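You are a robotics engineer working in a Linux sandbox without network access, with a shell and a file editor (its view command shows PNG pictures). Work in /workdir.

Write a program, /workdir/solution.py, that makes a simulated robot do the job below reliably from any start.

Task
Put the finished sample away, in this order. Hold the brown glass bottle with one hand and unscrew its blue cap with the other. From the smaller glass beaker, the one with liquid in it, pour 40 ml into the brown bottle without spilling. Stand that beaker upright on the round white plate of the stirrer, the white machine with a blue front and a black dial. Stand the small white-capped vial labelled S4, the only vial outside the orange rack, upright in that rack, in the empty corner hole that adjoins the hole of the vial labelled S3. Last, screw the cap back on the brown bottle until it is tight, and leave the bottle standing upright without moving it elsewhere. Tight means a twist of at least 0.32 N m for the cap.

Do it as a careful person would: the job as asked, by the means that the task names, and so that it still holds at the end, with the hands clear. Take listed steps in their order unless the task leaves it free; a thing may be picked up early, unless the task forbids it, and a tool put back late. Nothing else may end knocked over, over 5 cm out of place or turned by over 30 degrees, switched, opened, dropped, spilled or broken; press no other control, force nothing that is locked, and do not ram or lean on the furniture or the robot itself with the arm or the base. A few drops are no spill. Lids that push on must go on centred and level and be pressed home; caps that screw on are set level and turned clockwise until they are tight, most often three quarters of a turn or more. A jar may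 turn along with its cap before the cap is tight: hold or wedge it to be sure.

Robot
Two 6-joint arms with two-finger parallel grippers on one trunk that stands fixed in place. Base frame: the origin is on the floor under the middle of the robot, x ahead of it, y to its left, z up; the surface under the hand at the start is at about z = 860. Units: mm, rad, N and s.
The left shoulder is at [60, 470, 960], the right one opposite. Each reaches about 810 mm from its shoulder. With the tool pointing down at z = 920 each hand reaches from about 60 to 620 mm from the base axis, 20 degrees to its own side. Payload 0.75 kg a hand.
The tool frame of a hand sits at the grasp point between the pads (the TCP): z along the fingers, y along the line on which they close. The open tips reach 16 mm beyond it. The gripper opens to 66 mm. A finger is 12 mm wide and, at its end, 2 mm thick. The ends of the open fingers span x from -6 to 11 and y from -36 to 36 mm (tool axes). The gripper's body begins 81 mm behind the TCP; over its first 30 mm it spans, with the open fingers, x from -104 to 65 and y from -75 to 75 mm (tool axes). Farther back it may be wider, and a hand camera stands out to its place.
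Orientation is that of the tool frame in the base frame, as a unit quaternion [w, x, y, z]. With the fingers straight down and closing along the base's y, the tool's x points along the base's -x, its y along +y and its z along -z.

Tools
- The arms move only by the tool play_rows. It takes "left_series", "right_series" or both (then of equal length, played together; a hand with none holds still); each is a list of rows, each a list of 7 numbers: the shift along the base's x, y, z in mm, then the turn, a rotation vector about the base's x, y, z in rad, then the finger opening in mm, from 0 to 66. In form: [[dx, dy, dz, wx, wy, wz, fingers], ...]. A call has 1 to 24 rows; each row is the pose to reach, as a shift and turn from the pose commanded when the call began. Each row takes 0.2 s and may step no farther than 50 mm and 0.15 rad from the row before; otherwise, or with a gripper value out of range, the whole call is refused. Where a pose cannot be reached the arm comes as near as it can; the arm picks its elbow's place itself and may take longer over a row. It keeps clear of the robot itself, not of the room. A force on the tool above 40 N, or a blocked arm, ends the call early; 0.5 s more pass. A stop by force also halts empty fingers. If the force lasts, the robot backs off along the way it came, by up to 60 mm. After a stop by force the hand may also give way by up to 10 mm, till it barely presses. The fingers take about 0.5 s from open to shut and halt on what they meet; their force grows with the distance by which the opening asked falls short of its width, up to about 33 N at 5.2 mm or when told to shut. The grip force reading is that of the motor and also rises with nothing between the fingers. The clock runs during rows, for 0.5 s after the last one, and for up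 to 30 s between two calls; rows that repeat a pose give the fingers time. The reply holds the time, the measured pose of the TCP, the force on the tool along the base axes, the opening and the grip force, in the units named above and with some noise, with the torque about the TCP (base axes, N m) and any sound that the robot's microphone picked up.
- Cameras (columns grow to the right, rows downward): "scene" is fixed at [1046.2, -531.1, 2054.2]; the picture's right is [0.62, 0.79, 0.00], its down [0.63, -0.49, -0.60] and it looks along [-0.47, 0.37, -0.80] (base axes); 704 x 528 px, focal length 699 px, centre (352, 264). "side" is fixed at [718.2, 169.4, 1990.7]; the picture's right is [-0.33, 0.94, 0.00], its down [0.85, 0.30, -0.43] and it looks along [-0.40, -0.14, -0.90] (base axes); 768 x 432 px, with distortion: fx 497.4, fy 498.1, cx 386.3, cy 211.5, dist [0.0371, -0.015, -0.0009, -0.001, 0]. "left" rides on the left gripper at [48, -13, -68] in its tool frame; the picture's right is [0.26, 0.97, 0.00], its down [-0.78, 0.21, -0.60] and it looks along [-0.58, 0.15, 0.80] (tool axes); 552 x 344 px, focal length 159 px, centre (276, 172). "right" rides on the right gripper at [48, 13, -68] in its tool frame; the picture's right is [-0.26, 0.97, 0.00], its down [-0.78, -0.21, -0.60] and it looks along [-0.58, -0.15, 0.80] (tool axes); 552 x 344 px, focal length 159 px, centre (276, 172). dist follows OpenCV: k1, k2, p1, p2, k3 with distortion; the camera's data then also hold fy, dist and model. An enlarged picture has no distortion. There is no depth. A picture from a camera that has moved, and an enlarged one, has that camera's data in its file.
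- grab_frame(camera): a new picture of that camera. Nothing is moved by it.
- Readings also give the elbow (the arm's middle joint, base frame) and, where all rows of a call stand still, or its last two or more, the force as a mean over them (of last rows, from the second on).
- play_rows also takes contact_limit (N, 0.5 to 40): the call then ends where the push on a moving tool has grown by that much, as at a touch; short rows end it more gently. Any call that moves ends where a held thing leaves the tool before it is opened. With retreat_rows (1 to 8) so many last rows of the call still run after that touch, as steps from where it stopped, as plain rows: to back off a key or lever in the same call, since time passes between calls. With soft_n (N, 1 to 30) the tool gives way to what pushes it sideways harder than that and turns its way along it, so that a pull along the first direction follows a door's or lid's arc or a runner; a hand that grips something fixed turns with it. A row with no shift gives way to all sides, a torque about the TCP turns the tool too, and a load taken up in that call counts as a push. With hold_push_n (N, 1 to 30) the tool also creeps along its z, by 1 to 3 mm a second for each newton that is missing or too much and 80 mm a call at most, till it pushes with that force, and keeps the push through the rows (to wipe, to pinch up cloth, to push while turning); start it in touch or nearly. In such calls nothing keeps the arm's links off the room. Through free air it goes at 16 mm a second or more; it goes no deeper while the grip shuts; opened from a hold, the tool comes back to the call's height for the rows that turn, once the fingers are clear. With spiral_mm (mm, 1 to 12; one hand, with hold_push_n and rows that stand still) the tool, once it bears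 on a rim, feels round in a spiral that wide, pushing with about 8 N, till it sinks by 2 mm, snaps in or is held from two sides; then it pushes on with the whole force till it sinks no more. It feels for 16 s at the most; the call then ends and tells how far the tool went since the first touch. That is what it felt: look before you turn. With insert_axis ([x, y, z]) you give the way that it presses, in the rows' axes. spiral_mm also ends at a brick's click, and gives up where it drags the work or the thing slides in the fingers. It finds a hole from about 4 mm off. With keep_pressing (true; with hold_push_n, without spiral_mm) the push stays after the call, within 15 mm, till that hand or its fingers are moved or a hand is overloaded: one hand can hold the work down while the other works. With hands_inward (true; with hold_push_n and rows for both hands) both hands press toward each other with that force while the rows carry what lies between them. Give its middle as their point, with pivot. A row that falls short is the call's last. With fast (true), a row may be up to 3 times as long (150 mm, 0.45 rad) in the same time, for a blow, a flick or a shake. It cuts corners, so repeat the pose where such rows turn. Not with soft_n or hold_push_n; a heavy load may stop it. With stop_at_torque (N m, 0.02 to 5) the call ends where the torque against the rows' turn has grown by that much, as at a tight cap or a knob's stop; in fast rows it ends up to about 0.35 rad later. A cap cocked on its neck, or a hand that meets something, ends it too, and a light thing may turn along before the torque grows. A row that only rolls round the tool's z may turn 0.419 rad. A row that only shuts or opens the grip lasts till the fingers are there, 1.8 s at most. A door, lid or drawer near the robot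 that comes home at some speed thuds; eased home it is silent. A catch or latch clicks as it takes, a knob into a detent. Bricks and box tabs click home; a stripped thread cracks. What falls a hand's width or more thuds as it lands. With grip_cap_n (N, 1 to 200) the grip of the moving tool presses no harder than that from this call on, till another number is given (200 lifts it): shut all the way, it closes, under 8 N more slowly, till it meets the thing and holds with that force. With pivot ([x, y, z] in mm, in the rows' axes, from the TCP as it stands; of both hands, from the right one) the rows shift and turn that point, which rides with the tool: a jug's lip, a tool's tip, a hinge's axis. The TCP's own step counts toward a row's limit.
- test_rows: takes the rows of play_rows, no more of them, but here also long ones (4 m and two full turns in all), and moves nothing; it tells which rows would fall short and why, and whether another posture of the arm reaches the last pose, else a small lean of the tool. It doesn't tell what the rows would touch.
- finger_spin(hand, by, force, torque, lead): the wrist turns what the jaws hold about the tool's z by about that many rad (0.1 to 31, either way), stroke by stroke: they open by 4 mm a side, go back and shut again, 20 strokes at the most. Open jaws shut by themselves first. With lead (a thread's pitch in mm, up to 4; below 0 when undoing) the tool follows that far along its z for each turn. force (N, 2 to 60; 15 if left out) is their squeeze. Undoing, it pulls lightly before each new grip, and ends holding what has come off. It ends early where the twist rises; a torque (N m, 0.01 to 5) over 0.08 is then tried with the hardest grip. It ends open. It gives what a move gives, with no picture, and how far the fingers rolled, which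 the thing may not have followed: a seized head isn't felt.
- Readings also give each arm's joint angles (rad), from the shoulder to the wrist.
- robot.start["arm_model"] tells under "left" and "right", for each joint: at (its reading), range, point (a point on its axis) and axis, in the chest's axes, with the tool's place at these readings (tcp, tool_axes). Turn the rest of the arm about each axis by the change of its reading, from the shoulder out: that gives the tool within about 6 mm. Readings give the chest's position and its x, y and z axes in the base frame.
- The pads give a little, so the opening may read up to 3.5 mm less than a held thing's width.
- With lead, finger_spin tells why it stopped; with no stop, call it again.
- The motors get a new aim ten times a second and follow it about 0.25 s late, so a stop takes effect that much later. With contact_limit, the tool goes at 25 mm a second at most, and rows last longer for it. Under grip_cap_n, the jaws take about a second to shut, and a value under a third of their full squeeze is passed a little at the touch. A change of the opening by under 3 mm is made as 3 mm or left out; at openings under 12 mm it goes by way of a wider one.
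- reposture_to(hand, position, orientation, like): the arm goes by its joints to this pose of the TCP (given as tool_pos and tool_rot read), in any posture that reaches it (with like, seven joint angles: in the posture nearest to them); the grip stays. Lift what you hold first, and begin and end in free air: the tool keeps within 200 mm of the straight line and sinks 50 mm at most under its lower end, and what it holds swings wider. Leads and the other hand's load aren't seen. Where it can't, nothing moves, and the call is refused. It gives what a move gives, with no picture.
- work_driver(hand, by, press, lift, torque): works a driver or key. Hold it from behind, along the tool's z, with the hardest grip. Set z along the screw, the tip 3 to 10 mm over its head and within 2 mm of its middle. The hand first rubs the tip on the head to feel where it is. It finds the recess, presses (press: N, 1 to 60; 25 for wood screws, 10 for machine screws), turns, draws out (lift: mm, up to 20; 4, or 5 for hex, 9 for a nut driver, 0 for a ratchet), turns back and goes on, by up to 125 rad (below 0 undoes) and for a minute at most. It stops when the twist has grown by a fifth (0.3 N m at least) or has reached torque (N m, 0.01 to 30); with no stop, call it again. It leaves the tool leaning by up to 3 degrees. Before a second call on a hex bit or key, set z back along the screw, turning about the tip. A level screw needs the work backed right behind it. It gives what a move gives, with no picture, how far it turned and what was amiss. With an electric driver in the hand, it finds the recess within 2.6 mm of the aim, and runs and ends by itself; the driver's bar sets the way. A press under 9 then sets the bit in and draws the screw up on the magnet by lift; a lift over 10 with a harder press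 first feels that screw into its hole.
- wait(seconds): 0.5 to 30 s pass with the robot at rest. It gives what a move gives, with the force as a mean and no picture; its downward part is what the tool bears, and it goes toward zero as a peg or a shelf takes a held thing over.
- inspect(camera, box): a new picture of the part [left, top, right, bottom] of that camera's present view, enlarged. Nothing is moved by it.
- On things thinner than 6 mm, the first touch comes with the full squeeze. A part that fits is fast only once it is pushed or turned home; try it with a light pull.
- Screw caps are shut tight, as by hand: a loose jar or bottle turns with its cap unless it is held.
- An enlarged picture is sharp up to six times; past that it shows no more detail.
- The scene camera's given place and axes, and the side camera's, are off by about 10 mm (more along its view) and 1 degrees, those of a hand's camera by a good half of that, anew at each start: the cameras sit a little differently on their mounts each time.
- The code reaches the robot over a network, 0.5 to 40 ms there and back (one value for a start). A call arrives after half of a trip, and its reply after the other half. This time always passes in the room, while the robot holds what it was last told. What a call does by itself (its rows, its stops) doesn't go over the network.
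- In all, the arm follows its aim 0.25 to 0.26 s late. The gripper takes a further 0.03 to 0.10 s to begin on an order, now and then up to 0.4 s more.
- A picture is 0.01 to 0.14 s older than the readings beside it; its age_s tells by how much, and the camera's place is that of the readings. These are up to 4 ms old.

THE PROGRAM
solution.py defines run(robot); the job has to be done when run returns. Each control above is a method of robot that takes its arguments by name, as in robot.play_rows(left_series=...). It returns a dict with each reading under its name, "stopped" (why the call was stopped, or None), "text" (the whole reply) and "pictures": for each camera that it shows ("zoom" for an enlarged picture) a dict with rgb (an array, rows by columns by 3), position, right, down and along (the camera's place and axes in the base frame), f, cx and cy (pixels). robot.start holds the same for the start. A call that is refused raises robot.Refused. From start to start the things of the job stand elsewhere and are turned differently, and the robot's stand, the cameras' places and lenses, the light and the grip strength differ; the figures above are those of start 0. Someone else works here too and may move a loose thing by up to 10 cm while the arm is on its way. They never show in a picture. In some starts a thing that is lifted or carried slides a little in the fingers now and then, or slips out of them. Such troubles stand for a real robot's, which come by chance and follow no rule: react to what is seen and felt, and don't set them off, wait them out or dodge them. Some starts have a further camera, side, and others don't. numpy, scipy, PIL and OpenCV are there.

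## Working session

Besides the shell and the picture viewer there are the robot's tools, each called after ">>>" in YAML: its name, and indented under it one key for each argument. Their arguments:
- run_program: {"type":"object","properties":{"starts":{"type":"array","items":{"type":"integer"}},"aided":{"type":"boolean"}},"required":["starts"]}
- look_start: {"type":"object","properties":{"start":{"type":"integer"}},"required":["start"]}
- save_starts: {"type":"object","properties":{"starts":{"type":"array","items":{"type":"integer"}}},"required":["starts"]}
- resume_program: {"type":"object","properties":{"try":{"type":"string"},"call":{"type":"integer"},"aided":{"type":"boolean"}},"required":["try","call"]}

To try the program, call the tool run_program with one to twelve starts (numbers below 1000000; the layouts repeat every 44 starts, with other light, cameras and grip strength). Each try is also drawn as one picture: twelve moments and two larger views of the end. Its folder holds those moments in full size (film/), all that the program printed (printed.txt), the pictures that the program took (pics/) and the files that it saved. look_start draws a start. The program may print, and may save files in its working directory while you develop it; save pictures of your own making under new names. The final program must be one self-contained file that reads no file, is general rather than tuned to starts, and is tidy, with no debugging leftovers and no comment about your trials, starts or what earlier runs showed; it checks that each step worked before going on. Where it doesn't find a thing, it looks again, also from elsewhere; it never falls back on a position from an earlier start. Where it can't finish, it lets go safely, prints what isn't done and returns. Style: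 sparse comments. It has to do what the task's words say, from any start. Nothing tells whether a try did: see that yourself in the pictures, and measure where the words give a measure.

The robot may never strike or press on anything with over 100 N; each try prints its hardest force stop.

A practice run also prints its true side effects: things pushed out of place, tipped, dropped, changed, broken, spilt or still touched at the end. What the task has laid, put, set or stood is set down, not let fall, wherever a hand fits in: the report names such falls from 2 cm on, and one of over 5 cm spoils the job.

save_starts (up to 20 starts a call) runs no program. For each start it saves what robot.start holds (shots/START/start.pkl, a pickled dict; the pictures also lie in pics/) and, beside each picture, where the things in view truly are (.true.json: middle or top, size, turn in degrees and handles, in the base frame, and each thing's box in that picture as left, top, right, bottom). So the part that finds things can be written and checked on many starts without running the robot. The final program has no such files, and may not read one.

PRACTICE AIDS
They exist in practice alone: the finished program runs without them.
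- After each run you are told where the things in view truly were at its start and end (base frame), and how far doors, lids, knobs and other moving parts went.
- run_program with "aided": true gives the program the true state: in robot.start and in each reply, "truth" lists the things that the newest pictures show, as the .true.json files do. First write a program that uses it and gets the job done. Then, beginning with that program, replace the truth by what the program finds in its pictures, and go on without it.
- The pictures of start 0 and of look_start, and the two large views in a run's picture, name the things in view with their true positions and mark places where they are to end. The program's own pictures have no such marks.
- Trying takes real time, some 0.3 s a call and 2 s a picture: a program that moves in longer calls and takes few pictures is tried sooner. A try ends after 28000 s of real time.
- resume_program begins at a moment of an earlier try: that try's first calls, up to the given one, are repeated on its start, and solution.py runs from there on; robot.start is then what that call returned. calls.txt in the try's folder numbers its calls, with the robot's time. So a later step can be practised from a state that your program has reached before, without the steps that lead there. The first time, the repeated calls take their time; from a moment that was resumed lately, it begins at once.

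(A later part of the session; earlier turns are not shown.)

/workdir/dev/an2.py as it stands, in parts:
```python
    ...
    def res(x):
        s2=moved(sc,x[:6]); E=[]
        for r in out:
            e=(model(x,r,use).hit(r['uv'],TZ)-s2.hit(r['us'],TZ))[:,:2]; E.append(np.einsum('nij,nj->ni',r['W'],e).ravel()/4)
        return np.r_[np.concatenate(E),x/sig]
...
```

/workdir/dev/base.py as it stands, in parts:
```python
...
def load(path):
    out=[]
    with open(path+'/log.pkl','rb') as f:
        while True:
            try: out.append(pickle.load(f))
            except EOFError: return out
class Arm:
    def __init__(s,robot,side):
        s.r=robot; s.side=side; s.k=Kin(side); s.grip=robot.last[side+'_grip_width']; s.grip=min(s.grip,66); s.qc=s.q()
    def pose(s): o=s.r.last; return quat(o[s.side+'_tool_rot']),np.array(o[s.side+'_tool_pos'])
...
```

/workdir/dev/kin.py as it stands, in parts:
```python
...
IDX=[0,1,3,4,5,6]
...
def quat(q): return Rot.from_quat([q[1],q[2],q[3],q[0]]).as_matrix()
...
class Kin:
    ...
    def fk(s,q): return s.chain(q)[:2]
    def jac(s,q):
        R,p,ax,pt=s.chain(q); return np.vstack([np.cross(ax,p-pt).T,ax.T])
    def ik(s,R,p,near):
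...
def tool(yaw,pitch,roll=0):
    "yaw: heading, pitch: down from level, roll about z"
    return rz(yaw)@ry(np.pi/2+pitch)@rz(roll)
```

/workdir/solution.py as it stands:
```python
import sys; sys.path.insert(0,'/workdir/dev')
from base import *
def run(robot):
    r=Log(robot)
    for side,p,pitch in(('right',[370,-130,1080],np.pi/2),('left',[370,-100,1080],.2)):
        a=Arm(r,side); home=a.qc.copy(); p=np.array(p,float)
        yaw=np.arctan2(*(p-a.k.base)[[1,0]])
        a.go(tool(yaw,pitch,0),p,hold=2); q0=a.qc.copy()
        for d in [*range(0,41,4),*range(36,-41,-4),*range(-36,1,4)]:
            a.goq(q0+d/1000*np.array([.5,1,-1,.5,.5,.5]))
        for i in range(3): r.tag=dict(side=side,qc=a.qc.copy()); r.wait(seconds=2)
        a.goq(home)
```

```bash
cd /workdir/dev; python3 - <<'E'
from base import *
np.set_printoptions(precision=1,suppress=True,linewidth=220)
L=load('../runs/007_start12')
for side in('right','left'):
    k=Kin(side); C=[c for c in L if c['tag'] and c['tag']['side']==side]
    j0=[i for i,c in enumerate(C[:-1]) if np.allclose(c['tag']['qc'],C[i+1]['tag']['qc'])][0]
    q0=C[j0]['tag']['qc']
    for n,c in enumerate(C[j0:-1]):
        o=c['out']; q=np.array(o[side+'_joint angles'])[IDX]*k.sg; R,p=quat(o[side+'_tool_rot']),np.array(o[side+'_tool_pos']); q2=k.ik(R,p,q)
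        J=k.jac(q); J[:3]/=1000
        if n%2==1 or n>41: print(side[0],'%3.0f'%((c['tag']['qc']-q0)[1]*1000),((q-q0)*1000).round().astype(int),p-k.fk(q0)[1],(J.T@np.r_[o[side+'_ft_force'],o[side+'_ft_torque']])[:3])
E
```

```text
r   0 [-3 -7 22  2 -9  0] [-0.7 -2.  -2.8] [-0.2  0.5  2.5]
r   8 [  1  -6  21   2 -11   2] [-1.5 -0.5 -2.9] [-0.5  1.5  4.6]
r  16 [ 6 10  5  2  0  9] [-2.2  2.9 -5.1] [-0.4  2.1  5.6]
r  24 [11 17  0 12  0 12] [-4.   6.2 -6.8] [0.3 2.3 6.1]
r  32 [14 20 -2 14  0 17] [-5.   8.  -8.4] [-0.5  2.   5.8]
r  40 [18 27 -9 16  0 19] [-6.  11.7 -9.4] [-0.1  2.5  6.1]
r  32 [ 18  29 -13  17   1  19] [-5.7 11.9 -9.4] [ 0.1 -0.2  0.3]
r  24 [ 14  29 -13  16   3  14] [-4.4 10.2 -9.6] [0.1 0.3 0.7]
r  16 [  9  29 -13  16   3  10] [-2.6  8.6 -9.5] [ 0.4 -0.9 -2. ]
r   8 [ 6 29  3  7 -7  5] [ -0.5   6.2 -13.8] [ 0.6 -1.3 -4.8]
r   0 [ 4 27  5  3 -7  2] [  0.9   4.8 -13.7] [ 0.3 -1.3 -5.5]
r  -8 [-1 27  7  3 -7 -3] [  2.5   2.7 -14.1] [ 0.5 -0.5 -5. ]
r -16 [ -5  12  28  -5 -21  -9] [  3.4  -1.  -13.4] [ 0.2 -1.4 -5.9]
r -24 [ -8   6  29  -5 -19 -14] [  4.2  -2.7 -11.6] [ 0.2 -0.5 -5. ]
r -32 [-13  -7  49 -14 -30 -16] [  5.2  -7.1 -10.3] [ 0.3 -1.  -5.4]
r -40 [-17 -11  50 -14 -30 -16] [ 5.9 -8.8 -8.9] [ 0.9  0.2 -3.3]
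r -32 [-17 -13  50 -14 -30 -16] [ 5.9 -8.9 -8.7] [-0.3  1.4  0.1]
r -24 [-15 -13  49 -14 -26 -14] [ 4.9 -9.  -8.3] [-0.1  2.9  3.9]
r -16 [-10 -13  36  -9 -18  -9] [ 2.6 -6.3 -4.5] [-0.3  2.1  4.8]
r  -8 [ -6 -13  29  -7 -16  -2] [ 1.3 -4.3 -3. ] [-0.3  2.4  5.6]
r   0 [-1 -4 14 -3 -9 -2] [ 0.8 -1.4 -2.1] [0.  2.8 6.2]
r   0 [-1 -2 12 -3 -7 -2] [ 0.8 -0.9 -1.7] [-0.1  1.3  4.6]
r   0 [-1 -2 10 -3 -7 -2] [ 0.7 -0.3 -1.6] [-0.1  1.5  3.9]
r   0 [-1 -2  8 -3 -7 -2] [ 0.7 -0.  -1.5] [-0.1  0.7  3. ]
l   0 [  5  -1  11  68   7 -68] [ 0.7  2.6 -6.8] [ 1.1 -1.3  2.5]
l   8 [  5  10   6  42   4 -35] [ 2.3  0.9 -9.9] [ 0.2 -1.   3.5]
l  16 [  8  19   1  87   2 -65] [  3.5   0.  -13.2] [-0.8 -0.7  3.6]
l  24 [ 12  26  -8  93   2 -68] [  7.1  -0.4 -14.3] [-0.1 -0.8  3.5]
l  32 [ 15  36 -18  66   9 -33] [  9.8  -1.6 -16.2] [-1.1 -1.3  3.1]
l  40 [ 17  43 -25  47  11  -7] [ 12.6  -2.2 -18. ] [-0.5 -1.1  2.3]
l  32 [ 19  43 -27  63  12 -23] [ 12.6  -2.2 -18.3] [-0.8 -0.9  0.8]
l  24 [ 15  43 -25  30  11  -7] [ 11.5  -2.5 -19.2] [ 0.8 -0.4 -2.9]
l  16 [ 12  43 -16  54   9 -38] [  8.7  -2.9 -22. ] [-0.4  0.5 -2.8]
l   8 [ 7 43 -8  3 -2  5] [  5.8  -3.4 -24.1] [ 0.7  0.8 -3.1]
l   0 [  5  43   1  56  -5 -51] [  3.9  -3.3 -26.6] [ 0.6  3.1 -2.5]
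l  -8 [  0  38   6  49  -5 -58] [  0.3  -3.6 -25.8] [-0.   3.9 -1.8]
l -16 [ -4  31  13  10 -10 -21] [ -1.3  -2.8 -24.1] [ 0.5  3.2 -2.3]
l -24 [ -6  20  22  28 -12 -49] [ -4.2  -1.9 -21.2] [ 0.7  3.2 -2.6]
l -32 [ -9  10  34  47 -19 -77] [ -8.5  -1.  -18.9] [ 0.6  2.5 -2.9]
l -40 [-16   1  39   9 -21 -42] [-11.4  -0.7 -16. ] [ 0.8  3.9 -1.8]
l -32 [-16   1  41  28 -21 -59] [-12.   -0.8 -16. ] [-1.1  2.3  0.5]
l -24 [-14   1  39   9 -21 -31] [-10.4  -0.4 -14.9] [-0.5  2.9  4.1]
l -16 [ -9   1  32  47 -21 -66] [ -8.6  -0.2 -11.9] [-0.4  0.9  3.5]
l  -8 [ -6   1  24  49 -16 -58] [-6.  -0.1 -9. ] [-0.5 -0.9  3.3]
l   0 [ -2   3  18  12 -16 -12] [-3.   0.1 -8. ] [ 0.4 -1.4  2.4]
l   0 [ -2   5  17  10 -16 -10] [-2.6 -0.1 -7.8] [ 0.  -2.2  1.3]
l   0 [ -2   6  15  10 -16 -10] [-2.2 -0.2 -7.9] [ 0.  -1.4  1.3]
l   0 [ -2   6  13  10 -16 -10] [-1.9 -0.3 -7.8] [ 0.5 -1.8  0.7]
```

```bash
cd /workdir; python3 - <<'E'
import pickle,numpy as np
from collections import Counter
for c in('scene','left','right','side'):
    P=[pickle.load(open(f'shots/{i}/start.pkl','rb'))['pictures'].get(c) for i in range(60)]
    P=[p for p in P if p]
    print(c,len(P),Counter(p['rgb'].shape for p in P),min(p['f'] for p in P),max(p['f'] for p in P),sum('dist' in p for p in P),Counter((p['cx'],p['cy']) for p in P).most_common(2))
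S=[pickle.load(open(f'shots/{i}/start.pkl','rb')) for i in range(44)]
for s in('left','right'):
    p=np.array([x[s+'_tool_pos'] for x in S]); print(s,p.min(0),p.max(0))
import sys; sys.path.insert(0,'dev')
from kin import *
np.set_printoptions(precision=3,suppress=True)
for x in S[:3]:
  for s in('left','right'):
    R,p=quat(x[s+'_tool_rot']),np.array(x[s+'_tool_pos']); c=x['pictures'][s]
    print(s,R.T@(c['position']-p),(R.T@np.array([c['right'],c['down'],c['along']]).T).T.ravel())
E
```

```text
scene 60 Counter({(528, 704, 3): 60}) 464.8 725.3 0 [((352.0, 264.0), 60)]
left 60 Counter({(344, 552, 3): 60}) 158.8 158.8 0 [((276.0, 172.0), 60)]
right 60 Counter({(344, 552, 3): 60}) 158.8 158.8 0 [((276.0, 172.0), 60)]
side 60 Counter({(432, 768, 3): 60}) 366.5 581.5 60 [((386.3, 211.5), 60)]
left [ 299.9  469.6 1157.5] [ 300.9  470.6 1197.9]
right [ 249.6 -470.6 1157.8] [ 309.3 -134.1 1204.6]
left [ 47.525 -12.395 -68.522] [ 0.257  0.966  0.001 -0.775  0.207 -0.598 -0.578  0.153  0.802]
right [ 47.473  12.491 -68.087] [-0.255  0.967 -0.    -0.777 -0.205 -0.596 -0.576 -0.152  0.803]
left [ 47.716 -12.761 -69.141] [ 0.257  0.966  0.001 -0.776  0.207 -0.596 -0.576  0.152  0.803]
right [ 47.309  13.054 -68.124] [-0.256  0.967  0.002 -0.776 -0.204 -0.597 -0.577 -0.154  0.802]
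left [ 47.425 -12.532 -68.498] [ 0.255  0.967 -0.003 -0.776  0.203 -0.597 -0.577  0.155  0.802]
right [ 47.709  12.391 -67.991] [-0.256  0.967 -0.001 -0.775 -0.206 -0.597 -0.578 -0.152  0.802]
```

```bash
mkdir -p /workdir/src; cd /workdir/src; cat > a_core.py <<'E'
"""Put the finished sample away: open the bottle, pour, stow beaker and vial, close the bottle.

Units are mm, rad, N and ml. The arms are first calibrated against the bench top.
"""
import copy

import cv2
import numpy as np
from scipy.optimize import least_squares
from scipy.spatial.transform import Rotation

BENCH = 860.0
UP = np.array([0.0, 0.0, 1.0])
OPEN = 66.0


class Failed(Exception):
    """A step could not be done."""


def turn(vector):
    return Rotation.from_rotvec(vector).as_matrix()


def turn_of(matrix):
    return Rotation.from_matrix(matrix).as_rotvec()


def rot_y(a):
    c, s = np.cos(a), np.sin(a)
    return np.array([[c, 0, s], [0, 1, 0], [-s, 0, c]])


def rot_z(a):
    c, s = np.cos(a), np.sin(a)
    return np.array([[c, -s, 0], [s, c, 0], [0, 0, 1]])


def facing(heading, pitch, roll=0.0):
    """Tool axes for fingers that point along heading, pitch below level."""
    return rot_z(heading) @ rot_y(np.pi / 2 + pitch) @ rot_z(roll)


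def norm(v):
    return float(np.linalg.norm(v))


def unit(v):
    return np.asarray(v, float) / norm(v)


def wrap(a):
    return (a + np.pi) % (2 * np.pi) - np.pi


def bearing(v):
    return float(np.arctan2(v[1], v[0]))


def level(a):
    return np.array([np.cos(a), np.sin(a), 0.0])


def at(xy, height):
    return np.array([xy[0], xy[1], BENCH + height])


def apart(a, b):
    return norm(np.subtract(a[:2], b[:2]))


class View:
    """A picture with its pinhole camera."""

    def __init__(self, picture):
        self.rgb = picture['rgb']
        self.f = picture['f']
        self.centre = np.array([picture['cx'], picture['cy']], float)
        self.p = np.array(picture['position'], float)
        u, _, v = np.linalg.svd(np.array([picture[k] for k in ('right', 'down', 'along')], float).T)
        self.R = u @ v

    def placed(self, R, p):
        view = copy.copy(self)
        view.R, view.p = R, p
        return view

    def shifted(self, x):
        return self.placed(turn(x[3:]) @ self.R, self.p + x[:3])

    def depth(self, points):
        return (np.asarray(points, float) - self.p) @ self.R[:, 2]

    def project(self, points):
        d = (np.asarray(points, float) - self.p) @ self.R
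        return self.centre + self.f * d[..., :2] / np.maximum(d[..., 2:], 1e-3)

    def ray(self, uv):
        d = (np.asarray(uv, float) - self.centre) / self.f
        return np.concatenate([d, np.ones(d.shape[:-1] + (1,))], -1) @ self.R.T

    def hit(self, uv, height=0.0):
        d = self.ray(uv)
        return self.p + d * ((BENCH + height - self.p[2]) / d[..., 2:])

    def inside(self, uv, margin=0):
        h, w = self.rgb.shape[:2]
        return (uv[..., 0] > margin) & (uv[..., 0] < w - margin) & (uv[..., 1] > margin) & (uv[..., 1] < h - margin)

    def sample(self, image, uv):
        uv = (uv - 0.5).astype(np.float32)
        return cv2.remap(image, uv[..., 0], uv[..., 1], cv2.INTER_LINEAR, borderMode=cv2.BORDER_REPLICATE)


class Arm:
    """One arm: kinematics, calibration and moves that allow for the joints' friction."""

    UPPER, UPPER_LEAN, FORE, HAND = 305.85, 0.196, 300.0, 199.8
    JOINTS = [0, 1, 3, 4, 5, 6]
    PLAY = np.array([0.0025, 0.015, 0.011, 0.002, 0.004, 0.002])
    LEAST_BEND = 0.42

    def __init__(self, robot, side):
        self.robot, self.side = robot, side
        start = robot.start
        model = start['arm_model'][side]
        self.base = np.add(start['chest position'], model['point'][1])
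        self.sign = np.array([1.0] * 6 if side == 'right' else [-1.0, 1, 1, -1, 1, -1])
        self.limits = np.array(model['range'])[self.JOINTS].T
        self.error = np.zeros(15)
        self.lag = np.zeros(6)
        self.grip = OPEN
        self.read(start)
        self.home = self.q.copy()
        R, p = self.forward(self.q)
        camera = View(start['pictures'][side])
        self.mount = R.T @ camera.R, R.T @ (camera.p - p)
        self.frame = camera.rgb.shape[1::-1], camera.f, camera.centre

    def chain(self, q):
        waist = rot_z(q[0])
        elbow = self.base + (waist @ rot_y(q[1] + self.UPPER_LEAN))[:, 2] * self.UPPER
        fore = waist @ rot_y(q[1] + q[2])
        wrist = elbow + fore[:, 2] * self.FORE
        rolled = fore @ rot_z(q[3])
        R = rolled @ rot_y(q[4]) @ rot_z(q[5])
        axes = np.array([UP, waist[:, 1], waist[:, 1], fore[:, 2], rolled[:, 1], R[:, 2]])
        return R, wrist + R[:, 2] * self.HAND, axes, np.array([self.base, self.base, elbow, wrist, wrist, wrist])

    def forward(self, q):
        return self.chain(q)[:2]

    def jacobian(self, q):
        _, p, axes, points = self.chain(q)
        return np.vstack([np.cross(axes, p - points).T, axes.T])

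    def levers(self, q):
        """How far upper arm, forearm and hand stand out from the shoulder's plumb line, each up to 1."""
        R, _, axes, _ = self.chain(q)
        out = np.cross(R[:, 2], -UP)
        return np.sin(q[1] + self.UPPER_LEAN), np.sin(q[1] + q[2]), axes @ out

    def sag(self, q):
        upper, fore, hand = self.levers(q)
        return 1e-3 * np.array([0, 18 * upper + 13 * fore + 5 * hand[1], 4 * fore + 2 * hand[2], 0, 5 * hand[4], 0])

    def offsets(self, q, error=None):
        e = self.error if error is None else error
        upper, fore, hand = self.levers(q)
        return e[:6] + [0, e[12] * (upper + 0.7 * fore), e[13] * fore, e[14] * hand[3], e[14] * hand[4], 0]

    def pose(self, q=None, error=None):
        """True axes and place of the tool at these joint readings."""
        q = self.q if q is None else q
        return self.forward(q + self.offsets(q, error))

    def eye(self, q=None, error=None):
        e = self.error if error is None else error
        R, p = self.pose(q, e)
        return R @ turn(e[9:12]) @ self.mount[0], p + R @ (self.mount[1] + e[6:9])

    def solve(self, R, p, near=None):
        """Joint readings that truly put the tool at this pose, or None."""
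        near = self.q if near is None else near
        w = p - R[:, 2] * self.HAND - self.base
        out = np.hypot(w[0], w[1])
        c = (w @ w - self.UPPER ** 2 - self.FORE ** 2) / (2 * self.UPPER * self.FORE)
        if not -1 < c < np.cos(self.LEAST_BEND - self.UPPER_LEAN):
            return None
        bend = np.arccos(c)
        lean = np.arctan2(out, w[2]) - np.arctan2(self.FORE * np.sin(bend), self.UPPER + self.FORE * np.cos(bend))
        M = (rot_z(bearing(w)) @ rot_y(lean + bend)).T @ R
        found = []
        for s in (1, -1):
            q = np.array([bearing(w), lean - self.UPPER_LEAN, bend + self.UPPER_LEAN, np.arctan2(s * M[1, 2], s * M[0, 2]),
                          s * np.arccos(np.clip(M[2, 2], -1, 1)), np.arctan2(s * M[2, 1], -s * M[2, 0])])
            q -= self.offsets(q - self.offsets(q))
            if np.all(q > self.limits[0] + 0.03) and np.all(q < self.limits[1] - 0.03):
                found.append(q)
        return min(found, key=lambda q: np.abs(q - near).sum(), default=None)

    def read(self, reply):
        self.reply = reply
        self.width = reply[self.side + '_grip_width']
        q = np.array(reply[self.side + '_joint angles'])[self.JOINTS] * self.sign
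        _, p, axes, points = self.chain(q)
        at_elbow = np.zeros((3, 6))
        at_elbow[:, :2] = np.cross(axes[:2], points[2] - self.base).T
        A = np.vstack([self.jacobian(q)[:3] / 0.15, at_elbow / 0.15, np.eye(6) / 6e-4])
        b = np.r_[(reply[self.side + '_tool_pos'] - p) / 0.15, (reply[self.side + '_elbow'] - points[2]) / 0.15, np.zeros(6)]
        self.q = q + np.linalg.lstsq(A, b, rcond=None)[0]

    def play(self, aims, grip=None, **options):
        """Send motor aims (joint space) as rows; gives why it stopped, or None."""
        self.grip = self.grip if grip is None else float(np.clip(grip, 0, OPEN))
        while len(aims):
            last = self.q + self.lag
            R0, p0 = Ra, pa = self.forward(last - self.sag(last))
            rows = []
            while len(aims) and len(rows) < 24:
                share = 1.0
                while True:
                    aim = last + share * (aims[0] - last)
                    R, p = self.forward(aim - self.sag(aim))
                    if norm(p - pa) < 48 and norm(turn_of(R @ Ra.T)) < 0.145:
                        break
                    share *= 0.7
                aims = aims[1:] if share == 1 else aims
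                last, Ra, pa = aim, R, p
                rows.append([float(v) for v in (*(p - p0), *turn_of(R @ R0.T), self.grip)])
            self.read(self.robot.play_rows(**{self.side + '_series': rows}, **options))
            self.lag = np.clip(last - self.q, -self.PLAY, self.PLAY)
            if self.reply['stopped']:
                self.lag = np.zeros(6)
                return self.reply['stopped']
        return None

    def follow(self, path, rest=0, **options):
        """Pass through joint readings, one a row, leading each joint by its friction."""
        aims, lag, last = [], self.lag, self.q
        for q in path:
            lag = np.clip(lag + 6 * (q - last), -self.PLAY, self.PLAY)
            aims.append(q + lag)
            last = q
        return self.play(aims + aims[-1:] * rest, **options)

    @staticmethod
    def eased(rows):
        """Shares of a way that takes this many rows at full speed, with a soft start and stop."""
        n = int(np.ceil(rows)) + (3 if rows > 1 else 1)
        k = np.arange(n)
        speed = np.minimum(1, np.minimum((k + 1) / 2.5, (n - k - 0.5) / 3))
        return np.cumsum(speed) / speed.sum()

    def swing(self, goal, speed=180.0, **options):
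        """Go to joint readings by the joints."""
        poses = [self.forward(self.q + s * (goal - self.q)) for s in np.linspace(0, 1, 9)]
        way = max(max(norm(b[1] - a[1]), 300 * norm(turn_of(b[0] @ a[0].T))) for a, b in zip(poses, poses[1:])) * 8
        way = max(way, 150 * np.abs(goal - self.q).max())
        return self.follow([self.q + s * (goal - self.q) for s in self.eased(way / (0.2 * speed))], **options)

    def trace(self, poses):
        """Joint readings along true poses, or None where one is out of reach."""
        path, q = [], self.q
        for R, p in poses:
            q = self.solve(R, p, q)
            if q is None:
                return None
            path.append(q)
        return path

    def line(self, R, p, speed=100.0, **options):
        """Go straight to a true pose."""
        R0, p0 = self.pose()
        w = turn_of(R @ R0.T)
        way = max(norm(p - p0), 200 * norm(w))
        path = self.trace([(turn(s * w) @ R0, p0 + s * (p - p0)) for s in self.eased(way / (0.2 * speed))])
        if path is None or np.abs(np.diff([self.q] + path, axis=0)).max() > 0.5:
            goal = self.solve(R, p)
            if goal is None:
                raise Failed(f'the {self.side} hand does not reach {np.round(p)}')
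            return self.swing(goal, speed, **options)
        return self.follow(path, **options)

    def settle(self, R, p, across=0.7, along=2.5, tilt=0.02, point=np.zeros(3), tries=6):
        """Correct the rest error of a point of the tool. Shoulder and elbow stick, so they move only if they must."""
        goal = p + R @ point
        for _ in range(tries):
            Rn, pn = self.pose()
            miss, twist = goal - pn - Rn @ point, turn_of(R @ Rn.T)
            local = Rn.T @ miss
            if norm(local[:2]) < across and abs(local[2]) < along and norm(twist) < tilt:
                return True
            J = self.jacobian(self.q + self.offsets(self.q))
            J[:3] += np.cross(J[3:].T, Rn @ point).T
            scale = np.array([across / 3, across / 3, along] + [tilt] * 3)
            A = np.vstack([Rn.T @ J[:3], J[3:]]) / scale[:, None]
            b = np.r_[local, twist] / scale
            for free in ([0, 3, 4, 5], [0, 1, 3, 4, 5], [0, 2, 3, 4, 5], list(range(6))):
                step = np.zeros(6)
                step[free] = np.linalg.solve(A[:, free].T @ A[:, free] + 100 * np.eye(len(free)), A[:, free].T @ b)
                if norm(b - A @ step) < 0.8:
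                    break
            lag = np.where(np.abs(step) > 4e-4, np.sign(step) * self.PLAY, self.lag)
            lag[1:3] = np.where(step[1:3] == 0, 0.3 * self.lag[1:3], lag[1:3])
            self.play([self.q + 0.5 * step + lag, self.q + step + lag])
        return False

    def fingers(self, width, rest=1, **options):
        return self.play([self.q + self.lag] * (1 + rest), grip=width, **options)

    def look(self, target=None, radius=None):
        """A picture from the hand, enlarged round a target if one is given."""
        (w, h), f, centre = self.frame
        R, p = self.eye()
        box = [0, 0, w, h] if target is None else box_round((target - p) @ R, radius, f, centre, w, h)
        view = View(self.robot.inspect(camera=self.side, box=box)['pictures']['zoom']).placed(R, p)
        view.q = self.q.copy()
        return view


def box_round(d, radius, f, centre, w, h):
    """Part of a w by h picture that shows a ball at d (camera axes)."""
    if d[2] < 20:
        return [0, 0, w, h]
    uv = centre + f * d[:2] / d[2]
    half_h = float(np.clip(radius * f * norm(d) / d[2] ** 2, h / 12, h / 2))
    half = np.array([half_h * w / h, half_h])
    uv = np.clip(uv, half, [w, h] - half)
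    return [int(round(v)) for v in (*(uv - half), *(uv + half))]
E
cat > b_survey.py <<'E'


class Bench:
    """Map of the bench top from the scene camera; hand pictures matched to it calibrate cameras and arms."""

    AREA = (240.0, 720.0, -620.0, 480.0)
    SCENE_SPREAD = [8, 8, 12, 0.015, 0.015, 0.015]
    ARM_SPREAD = [0.02, 0.015, 0.015, 0.06, 0.05, 0.06, 4, 4, 8, 0.008, 0.008, 0.008, 0.004, 0.004, 0.006]

    def __init__(self, robot, arms):
        self.robot, self.arms = robot, arms
        self.given = View(robot.start['pictures']['scene'])
        self.error = np.zeros(6)
        self.sightings = []
        x0, x1, y0, y1 = self.AREA
        x, y = np.meshgrid(np.arange(x0, x1), np.arange(y0, y1), indexing='ij')
        self.grid = np.dstack([x, y, np.full_like(x, BENCH)])

    def scene(self):
        return self.given.shifted(self.error)

    def zoom(self, target, radius):
        """An enlarged picture from the scene camera."""
        scene = self.scene()
        h, w = scene.rgb.shape[:2]
        box = box_round((target - scene.p) @ scene.R, radius, scene.f, scene.centre, w, h)
        return View(self.robot.inspect(camera='scene', box=box)['pictures']['zoom']).placed(scene.R, scene.p)

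    def mosaic(self, scale=3):
        """The scene camera's view of the bench, put together from enlarged pictures."""
        view = self.scene()
        h, w = view.rgb.shape[:2]
        wanted = view.project(self.grid[30:400:20, 150:900:20].reshape(-1, 3))
        whole = self.robot.inspect(camera='scene', box=[0, 0, w, h])['pictures']['zoom']['rgb']
        rgb = cv2.resize(whole, None, fx=scale, fy=scale, interpolation=cv2.INTER_CUBIC)
        view.f, view.centre = view.f * scale, view.centre * scale
        for i, j in np.ndindex(scale, scale):
            box = [i * w // scale, j * h // scale, -(-(i + 1) * w // scale), -(-(j + 1) * h // scale)]
            if np.all((wanted > box[:2]) & (wanted < box[2:]), axis=1).sum() < 8:
                continue
            tile = View(self.robot.inspect(camera='scene', box=box)['pictures']['zoom'])
            k = view.f / tile.f
            shift = view.centre - k * tile.centre + 0.5 * (k - 1)
            rgb = cv2.warpAffine(tile.rgb, np.array([[k, 0, shift[0]], [0, k, shift[1]]]), rgb.shape[1::-1],
                                 dst=rgb, borderMode=cv2.BORDER_TRANSPARENT)
        view.rgb = rgb
        return view

    def flatten(self, view):
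        """Fine texture of the bench as seen from straight above at 1 mm a pixel, and where it is valid."""
        uv = view.project(self.grid)
        blur = ((self.grid - view.p) ** 2).sum(2) / (view.p[2] - BENCH) / view.f
        valid = view.inside(uv, 1) & (view.depth(self.grid) > 10) & (blur < 5)
        valid = cv2.erode(valid.astype(np.uint8), np.ones((9, 9), np.uint8))
        grey = np.log(view.rgb.astype(np.float32).mean(2) + 8)
        flat = view.sample(cv2.GaussianBlur(grey, (0, 0), 0.5), uv)
        fine = cv2.GaussianBlur(flat, (0, 0), 1.2) - cv2.GaussianBlur(flat, (0, 0), 7)
        return np.clip(fine, -0.5, 0.3) * valid, valid

    def draw(self):
        self.overview = self.mosaic()
        self.map, valid = self.flatten(self.overview)
        grain = cv2.cornerMinEigenVal(cv2.GaussianBlur(self.map, (0, 0), 1), 15)
        grain *= cv2.erode(valid, np.ones((21, 21), np.uint8))
        peaks = (grain == cv2.dilate(grain, np.ones((17, 17), np.uint8))) & (grain > np.percentile(grain[valid > 0], 60))
        self.marks = np.argwhere(peaks)
        self.mark_rays = (self.grid[peaks] - self.overview.p) @ self.overview.R

    def mark_places(self, which, error=None):
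        scene = self.given.shifted(self.error if error is None else error)
        d = self.mark_rays[which] @ scene.R.T
        return scene.p + d * ((BENCH - scene.p[2]) / d[:, 2:])

    def match(self, view, half, reach, least):
        """Marks found again in a view: their numbers, pixels, weights (2 by 2) and scores."""
        flat, valid = self.flatten(view)
        pad = half + reach
        flat, drawn = np.pad(flat, pad), np.pad(self.map, pad)
        valid = cv2.dilate(valid, np.ones((reach, reach), np.uint8))
        found = []
        for n, (i, j) in enumerate(self.marks):
            if not valid[i, j]:
                continue
            patch = drawn[i + reach:i + pad + half + 1, j + reach:j + pad + half + 1]
            s = cv2.matchTemplate(flat[i:i + 2 * pad + 1, j:j + 2 * pad + 1], patch, cv2.TM_CCOEFF_NORMED)
            a, b = np.unravel_index(s.argmax(), s.shape)
            if s[a, b] < least or min(a, b) < 1 or max(a, b) >= 2 * reach:
                continue
            s = s[a - 1:a + 2, b - 1:b + 2].astype(float)
            mixed = (s[2, 0] + s[0, 2] - s[0, 0] - s[2, 2]) / 4
            curve = np.array([[2 * s[1, 1] - s[0, 1] - s[2, 1], mixed], [mixed, 2 * s[1, 1] - s[1, 0] - s[1, 2]]])
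            sharp, ways = np.linalg.eigh(curve)
            if sharp[0] < 1e-4:
                continue
            fine = np.linalg.solve(curve, [(s[2, 1] - s[0, 1]) / 2, (s[1, 2] - s[1, 0]) / 2])
            if np.abs(fine).max() < 1.5:
                place = self.grid[i, j] + [a - reach + fine[0], b - reach + fine[1], 0]
                found.append((n, view.project(place), (ways * np.sqrt(sharp / sharp[1])).T, s[1, 1]))
        return [np.array(column) for column in zip(*found)] if len(found) >= 6 else None

    def register(self, arm, view, reach):
        """Match a hand picture to the map and keep what fits one camera pose."""
        x, rng = np.zeros(6), np.random.default_rng(0)
        spread = np.array([20, 20, 20, 0.07, 0.07, 0.07])
        for half, far, least, noise in ((32, reach, 0.4, 4), (22, 10, 0.55, 1.5), (16, 4, 0.65, 0.5)):
            found = self.match(view.shifted(x), half, far, least)
            if found is None:
                return False
            which, uv, weight, score = found
            places = self.grid[tuple(self.marks[which].T)]

            def misses(y):
                return np.einsum('nij,nj->ni', weight, (view.shifted(y).hit(uv) - places)[:, :2]).ravel()

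            if half == 32:
                now = misses(x)
                J = np.array([misses(0.01 * d) - now for d in np.diag(spread)]).T * 100
                guesses = []
                for _ in range(300):
                    k = 2 * rng.choice(len(which), 3, replace=False)
                    A = J[np.r_[k, k + 1]]
                    y = np.linalg.solve(A.T @ A + 5 * np.eye(6), -A.T @ now[np.r_[k, k + 1]])
                    guesses.append((score @ np.exp(-((now + J @ y).reshape(-1, 2) ** 2).sum(1) / 32), y))
                x = max(guesses, key=lambda guess: guess[0])[1] * spread
            x = least_squares(lambda y: np.r_[misses(y) / noise, y / spread], x, loss='cauchy', x_scale=spread).x
        good = np.linalg.norm(misses(x).reshape(-1, 2), axis=1) < 1.2
        if good.sum() < max(8, 0.6 * len(good)):
            return False
        self.sightings.append((arm, view, which[good], uv[good], weight[good]))
        return True

    def adjust(self):
        """Fit the scene camera's and both arms' errors to all sightings; gives each sighting's misfit."""
        spread = np.r_[self.SCENE_SPREAD, self.ARM_SPREAD, self.ARM_SPREAD]
        part = {self.arms[0]: slice(6, 21), self.arms[1]: slice(21, 36)}

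        def misses(x):
            return [np.einsum('nij,nj->ni', weight, (view.placed(*arm.eye(view.q, x[part[arm]])).hit(uv)
                                                     - self.mark_places(which, x[:6]))[:, :2]).ravel()
                    for arm, view, which, uv, weight in self.sightings]

        x = np.r_[self.error, self.arms[0].error, self.arms[1].error]
        x = least_squares(lambda y: np.r_[np.concatenate(misses(y)) / 1.2, y / spread], x, loss='soft_l1',
                          x_scale=spread, max_nfev=8).x
        self.error = x[:6]
        for arm in self.arms:
            arm.error = x[part[arm]]
        return [float(np.sqrt(np.mean(m ** 2))) for m in misses(x)]

    def redraw(self):
        """Flatten the map again with the scene camera as it is now known."""
        scene = self.scene()
        self.overview = self.overview.placed(scene.R, scene.p)
        self.map = self.flatten(self.overview)[0]
        places = self.mark_places(slice(None))
        self.marks = np.clip(np.round(places[:, :2] - self.grid[0, 0, :2]).astype(int), 0, np.subtract(self.map.shape, 1))
        self.mark_rays = (self.grid[tuple(self.marks.T)] - scene.p) @ scene.R
E
```

```text
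(no output)
```

```bash
cd /workdir/src; python3 - <<'E'
s=open('b_survey.py').read()
s=s[:s.index("    def redraw(self):")].rstrip()+"\n"
s=s.replace("""        self.grid = np.dstack([x, y, np.full_like(x, BENCH)])
""","""        self.grid = np.dstack([x, y, np.full_like(x, BENCH)])
        self.pixels = self.given.project(self.grid)
""")
s=s.replace("""        self.mark_rays = (self.grid[peaks] - self.overview.p) @ self.overview.R

    def mark_places(self, which, error=None):
        scene = self.given.shifted(self.error if error is None else error)
        d = self.mark_rays[which] @ scene.R.T
        return scene.p + d * ((BENCH - scene.p[2]) / d[:, 2:])
""","")
s=s.replace("self.sightings.append((arm, view, which[good], uv[good], weight[good]))","self.sightings.append((arm, view, self.pixels[tuple(self.marks[which[good]].T)], uv[good], weight[good]))")
s=s.replace("""            return [np.einsum('nij,nj->ni', weight, (view.placed(*arm.eye(view.q, x[part[arm]])).hit(uv)
                                                     - self.mark_places(which, x[:6]))[:, :2]).ravel()
                    for arm, view, which, uv, weight in self.sightings]
""","""            scene = self.given.shifted(x[:6])
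            return [np.einsum('nij,nj->ni', weight,
                              (view.placed(*arm.eye(view.q, x[part[arm]])).hit(uv) - scene.hit(pixels))[:, :2]).ravel()
                    for arm, view, pixels, uv, weight in self.sightings]
""")
s=s.replace("""        self.error = x[:6]
""","""        self.error = x[:6]
        scene = self.scene()
        self.grid = scene.hit(self.pixels)
        self.overview = self.overview.placed(scene.R, scene.p)
""")
s+='''
    def sight(self, arm):
        """Take a hand picture and use it to calibrate."""
        view = arm.look()
        seen = sum(s[0] is arm for s in self.sightings)
        if not self.register(arm, view, 55 if seen < 3 else 25):
            return False
        self.adjust()
        return True

    def calibrate(self, arm):
        side = 1 if arm.side == 'left' else -1
        stops = [(340, 330, 270, 0.0, 1.95, 0.0), (330, 190, 250, 0.2, 1.65, 1.3), (380, 150, 250, -0.2, 1.5, -1.4),
                 (400, 60, 250, 0.0, 0.6, -2.6), (420, 0, 250, 0.3, 0.2, -1.9), (400, 100, 240, 0.0, 0.95, 0.0),
                 (420, 20, 250, -0.3, 0.3, 1.9), (380, 250, 250, 0.2, 0.9, 2.6)]
        for x, y, height, heading, pitch, roll in stops:
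            p = at((x, side * y), height)
            q = arm.solve(facing(bearing(p - arm.base) + side * heading, pitch, side * roll), p)
            if q is not None:
                arm.swing(q, speed=220, rest=1)
                self.sight(arm)
        if sum(s[0] is arm for s in self.sightings) < 4:
            raise Failed(f'the {arm.side} arm could not be calibrated')
'''
open('b_survey.py','w').write(s)
E
cat > ../dev/harness.py <<'E'


import pickle, os, time, sys
np.set_printoptions(precision=1,suppress=True,linewidth=200)
class Log:
    def __init__(s,robot):
        s.r=robot; s.start=robot.start; s.Refused=robot.Refused; s.n=0; s.last=robot.start; s.truth={}
        s.add('start',{},robot.start)
    def add(s,n,kw,o):
        o2=dict(o); o2['pictures']={c:{k:v for k,v in p.items() if k!='rgb'} for c,p in o.get('pictures',{}).items()}
        for t in o.get('truth',[]): s.truth[t['name']]=t
        with open('log.pkl','ab') as f: pickle.dump(dict(call=n,kw=kw,out=o2,n=s.n),f)
    def __getattr__(s,n):
        if n.startswith('__'): raise AttributeError(n)
        def f(**kw):
            o=getattr(s.r,n)(**kw); s.n+=1; s.add(n,kw,o)
            if 'left_tool_pos' in o: s.last=o
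            return o
        return f
class _P(pickle.Pickler):
    def persistent_id(s,o):
        if isinstance(o,Log): return 'robot'
        if isinstance(o,type) and o.__name__ in globals() and globals()[o.__name__] is o and o.__module__==__name__: return 'cls:'+o.__name__
class _U(pickle.Unpickler):
    def persistent_load(s,i): return s.robot if i=='robot' else globals()[i[4:]]
def save(r,name,obj):
    with open(name+'.st','wb') as f: _P(f).dump((r.n,obj))
    print('saved',name,'at call',r.n)
def restore(r,path):
    with open('/workdir/runs/'+path+'.st' if path[0]!='/' else path,'rb') as f:
        u=_U(f); u.robot=r; n,obj=u.load()
    if r is not None: r.n=n
    return obj
def keep(name,view):
    with open(name+'.vw','wb') as f: _P(f).dump((0,view))
def shot(name,view): cv2.imwrite(name+'.png',view.rgb[...,::-1]); keep(name,view)
E
cat > ../tools/build.sh <<'E'
#!/bin/bash
# build.sh [exp]: with an experiment file -> dev build; without -> final build
cd /workdir
cat src/[a-y]_*.py dev/harness.py > dev/prog.py
if [ -n "$1" ]; then cat dev/prog.py exp/$1.py > solution.py; else cat src/[a-z]_*.py > solution.py; fi
python3 -m py_compile solution.py
E
chmod +x ../tools/build.sh; mkdir -p ../exp; cat > ../exp/e1.py <<'E'
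def run(robot):
    r=Log(robot); t=time.time()
    arms=[Arm(r,'left'),Arm(r,'right')]; L,Rt=arms
    b=Bench(r,arms)
    park=Rt.solve(facing(-.3,1.4),at((270,-560),330)); Rt.swing(park)
    b.draw(); shot('over',b.overview)
    for a in(Rt,L):
        b.calibrate(a); a.swing(park if a is Rt else a.home)
    print('time',time.time()-t,'n',[(s[0].side[0],len(s[3])) for s in b.sightings],np.array(b.adjust()))
    k=np.array([1e3]*6+[1]*3+[1e3]*6)
    print(b.error*k[6:12],L.error*k,Rt.error*k,sep='\n')
    save(r,'cal',(b,L,Rt))
    T=r.truth
    for n in('cap','small beaker','sample vial'):
        shot(n.replace(' ','_'),b.zoom(np.array(T[n]['centre']),60))
    p=np.array(T['cap']['centre'])
    for a,pitch in((Rt,np.pi/2),(L,0)):
        R=facing(bearing(p-a.base),pitch); P=p+[0,0,90]
        a.swing(a.solve(R,P))
        for d in([0,0,0],[0,0,-20],[10,0,-20],[10,10,-10],[0,0,0],[-3,0,0]):
            a.line(R,P+d); e0=a.pose()[1]-P-d; n=r.n; ok=a.settle(R,P+d)
            print(a.side,e0,ok,r.n-n,a.pose()[1]-P-d,turn_of(a.pose()[0]@R.T)*1000)
        shot(a.side+'_cap',a.look(p,60))
        a.swing(park if a is Rt else a.home)
E
../tools/build.sh e1
```

```text
(no output)
```

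>>> run_program:
  starts: [12]
  aided: true

```text
start 12: the program ran to its end; ended at 147 s after 95 calls; force stops 0; side effects: none; picture: runs/008_start12/film.png
truly, at the start (base frame, mm): lab bottle middle [349.0, -109.0, 928.0], turned 161.0 degrees; small beaker middle [377.0, -206.0, 896.0], turned 101.0 degrees; stirrer plate top [700.0, -120.0, 930.0], turned -90.0 degrees; sample vial middle [400.0, 100.0, 888.0], turned -90.0 degrees; vial rack back third hole top [583.0, 134.0, 864.0], turned -87.0 degrees; measuring cylinder middle [540.0, -440.0, 985.0], turned -90.0 degrees; jar lid middle [535.0, -620.0, 929.0], turned -100.0 degrees; weighing dish middle [538.0, -535.0, 871.0], turned -90.0 degrees; fluorescence detector zero key middle [601.0, 641.0, 992.0], slid to -0.0 (shut 0.0, open 1.0); salt jar middle [535.0, -620.0, 896.0], turned -100.0 degrees; glass syringe middle [537.0, 374.0, 865.0], turned 86.0 degrees; cap middle [349.0, -109.0, 989.0], turned 161.0 degrees; fluorescence detector read key middle [601.0, 641.0, 961.0], slid to -0.0 (shut 0.0, open 1.0); cell lid middle [694.0, 511.0, 1059.0], turned to -0.0 degrees (shut 0.0, open 120.0); bottle cap middle [560.0, -735.0, 983.0], turned -80.0 degrees; mixer cup middle [630.0, -330.0, 951.0], slid to -0.0 (shut 0.0, open 4.0)
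truly, at the end (base frame, mm): lab bottle middle [349.0, -109.0, 928.0], turned 161.0 degrees; small beaker middle [377.0, -206.0, 896.0], turned 101.0 degrees; stirrer plate top [700.0, -120.0, 930.0], turned -90.0 degrees; sample vial middle [400.0, 100.0, 888.0], turned -90.0 degrees; vial rack back third hole top [583.0, 134.0, 864.0], turned -87.0 degrees; jar lid middle [535.0, -620.0, 929.0], turned -100.0 degrees; measuring cylinder middle [540.0, -440.0, 985.0], turned -90.0 degrees; fluorescence detector zero key middle [601.0, 641.0, 992.0], slid to -0.0 (shut 0.0, open 1.0); glass syringe middle [537.0, 374.0, 865.0], turned 86.0 degrees; fluorescence detector read key middle [601.0, 641.0, 961.0], slid to -0.0 (shut 0.0, open 1.0); bottle cap middle [560.0, -735.0, 983.0], turned -80.0 degrees; salt jar middle [535.0, -620.0, 896.0], turned -100.0 degrees; cell lid middle [694.0, 511.0, 1059.0], turned to -0.0 degrees (shut 0.0, open 120.0); fluorescence detector ok key middle [600.0, 669.0, 953.0], slid to -0.0 (shut 0.0, open 1.0); syringe plunger middle [531.0, 296.0, 865.0], slid to -0.0 (shut 0.0, open 60.0); sealed reference cell middle [608.0, 389.0, 891.0], turned -94.0 degrees
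truly, parts that move: fluorescence detector zero key slides from 0 (shut) to 1 (open) mm: -0 at the start, -0 to -0 on the way, -0 at the end; fluorescence detector read key slides from 0 (shut) to 1 (open) mm: -0 at the start, -0 to -0 on the way, -0 at the end; cell lid turns from 0 (shut) to 120 (open) degrees: -0 at the start, -0 to -0 on the way, -0 at the end; mixer cup slides from 0 (shut) to 4 (open) mm: -0 at the start, -0 to -0 on the way, -0 at the end; fluorescence detector ok key slides from 0 (shut) to 1 (open) mm: -0 at the start, -0 to -0 on the way, -0 at the end; syringe plunger slides from 0 (shut) to 60 (open) mm: -0 at the start, -0 to -0 on the way, -0 at the end; stirrer dial turns from 0 (shut) to 180 (open) degrees: 0 at the start, 0 to 0 on the way, 0 at the end; spare eject button slides from 0 (shut) to 2 (open) mm: -0 at the start, -0 to -0 on the way, -0 at the end
time 73.78161239624023 n [('r', 29), ('r', 12), ('r', 19), ('r', 12), ('r', 10), ('r', 11), ('r', 21), ('l', 13), ('l', 14), ('l', 20), ('l', 17), ('l', 14)] [0.3 0.3 0.4 0.3 0.4 0.7 0.4 0.4 0.2 0.3 0.3 0.5]
[  0.1  11.3 -13.1   0.4  12.9  -5.9]
[-14.    4.4  -1.1  69.   24.5   9.8   1.2  -2.4  -0.6  -0.9  -0.1   0.5   0.6  -0.1   1.6]
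[-20.5  -2.4  -0.2  87.8  -7.8 -22.    5.9  -2.5 -16.4   6.1  -5.6   0.2  -0.4  -0.4  -0.9]
saved cal at call 44
right [-0.   1.5  0.2] True 1 [-0.   0.4  0.1] [-0.4 -4.   0.3]
right [-0.6 -0.6 -5.4] True 1 [ 0.2 -0.2 -2. ] [ 0.7  0.3 -1.8]
right [-0.9 -1.1  3.5] True 1 [0.5 0.4 0.1] [ 1.9 -6.   2.9]
right [ 0.7 -1.5  0.5] True 1 [-0.5  0.2  1. ] [5.2 0.  0.1]
right [ 0.1  2.1 -5.7] True 2 [-0.3 -0.  -1.2] [-2.8  3.5 -0.8]
right [ 0.8 -1.3  1.7] True 1 [-0.5  0.1  2. ] [ 4.4 -5.8  2.4]
left [-0.9 -1.3  1.1] False 6 [-0.5 -1.5 -0. ] [0.7 7.5 4.2]
left [-2.5 -0.9 -1.2] True 5 [-0.6  0.2  0.5] [-4.5 -2.5 -1.6]
left [-0.6 -0.8  0.1] True 3 [ 0.4 -0.8  0.4] [-4.1  0.8 -2.8]
left [ 0.7 -0.8 -7.7] True 5 [-0.3  0.6  0. ] [ 3.8  1.9 -2.6]
left [1.3 0.6 2.6] True 4 [-0.3 -0.8 -0.1] [11.7 10.2 -2. ]
left [ 0.4  0.1 -0.2] True 0 [ 0.4  0.1 -0.2] [-2.2 -1.  -2.6]
```

```bash
cd /workdir/dev; cat > dbg.py <<'E'
import sys; sys.path.insert(0,'/workdir/dev')
from prog import *
import prog, glob
def view(path):
    with open(path if path[0]=='/' else '/workdir/runs/'+path+'.vw','rb') as f:
        u=prog._U(f); u.robot=None; return u.load()[1]
def logs(run):
    out=[]
    with open('/workdir/runs/'+run+'/log.pkl','rb') as f:
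        while True:
            try: out.append(pickle.load(f))
            except EOFError: return out
def circ(c,r,n=90):
    a=np.linspace(0,2*np.pi,n); return np.array(c)+r*np.c_[np.cos(a),np.sin(a),0*a]
def overlay(v,curves,scale=1,col=(255,0,0)):
    im=cv2.resize(v.rgb,None,fx=scale,fy=scale,interpolation=cv2.INTER_CUBIC).copy()
    for c in curves:
        for p in v.project(c)*scale-.5: 
            if abs(p).max()<5000: cv2.circle(im,(int(p[0]*16),int(p[1]*16)),10,col,-1,cv2.LINE_AA,4)
    return im
def show(ims,cols=3,w=640,out='/workdir/v/a.png'):
    ims=[cv2.resize(i,(w,int(i.shape[0]*w/i.shape[1])),interpolation=cv2.INTER_AREA) for i in ims]; h=max(i.shape[0] for i in ims)
    W=np.zeros((h*((len(ims)+cols-1)//cols),w*min(cols,len(ims)),3),np.uint8)
    for k,i in enumerate(ims): W[k//cols*h:k//cols*h+i.shape[0],k%cols*w:k%cols*w+w]=i if i.ndim==3 else i[...,None]
    cv2.imwrite(out,W[...,::-1])
E
python3 - <<'E'
from dbg import *
d='008_start12/'
B=(349,-109); cs=[circ(at(B,142),23.5),circ(at(B,116),23.5),circ(at(B,0),35),circ(at((377,-206),70),26),circ(at((377,-206),0),25),circ(at((400,100),60),14),circ(at((400,100),0),13.5)]
show([overlay(view(d+n),cs) for n in('cap','small_beaker','sample_vial','right_cap','left_cap','over')])
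E
```

```text
(no output)
```

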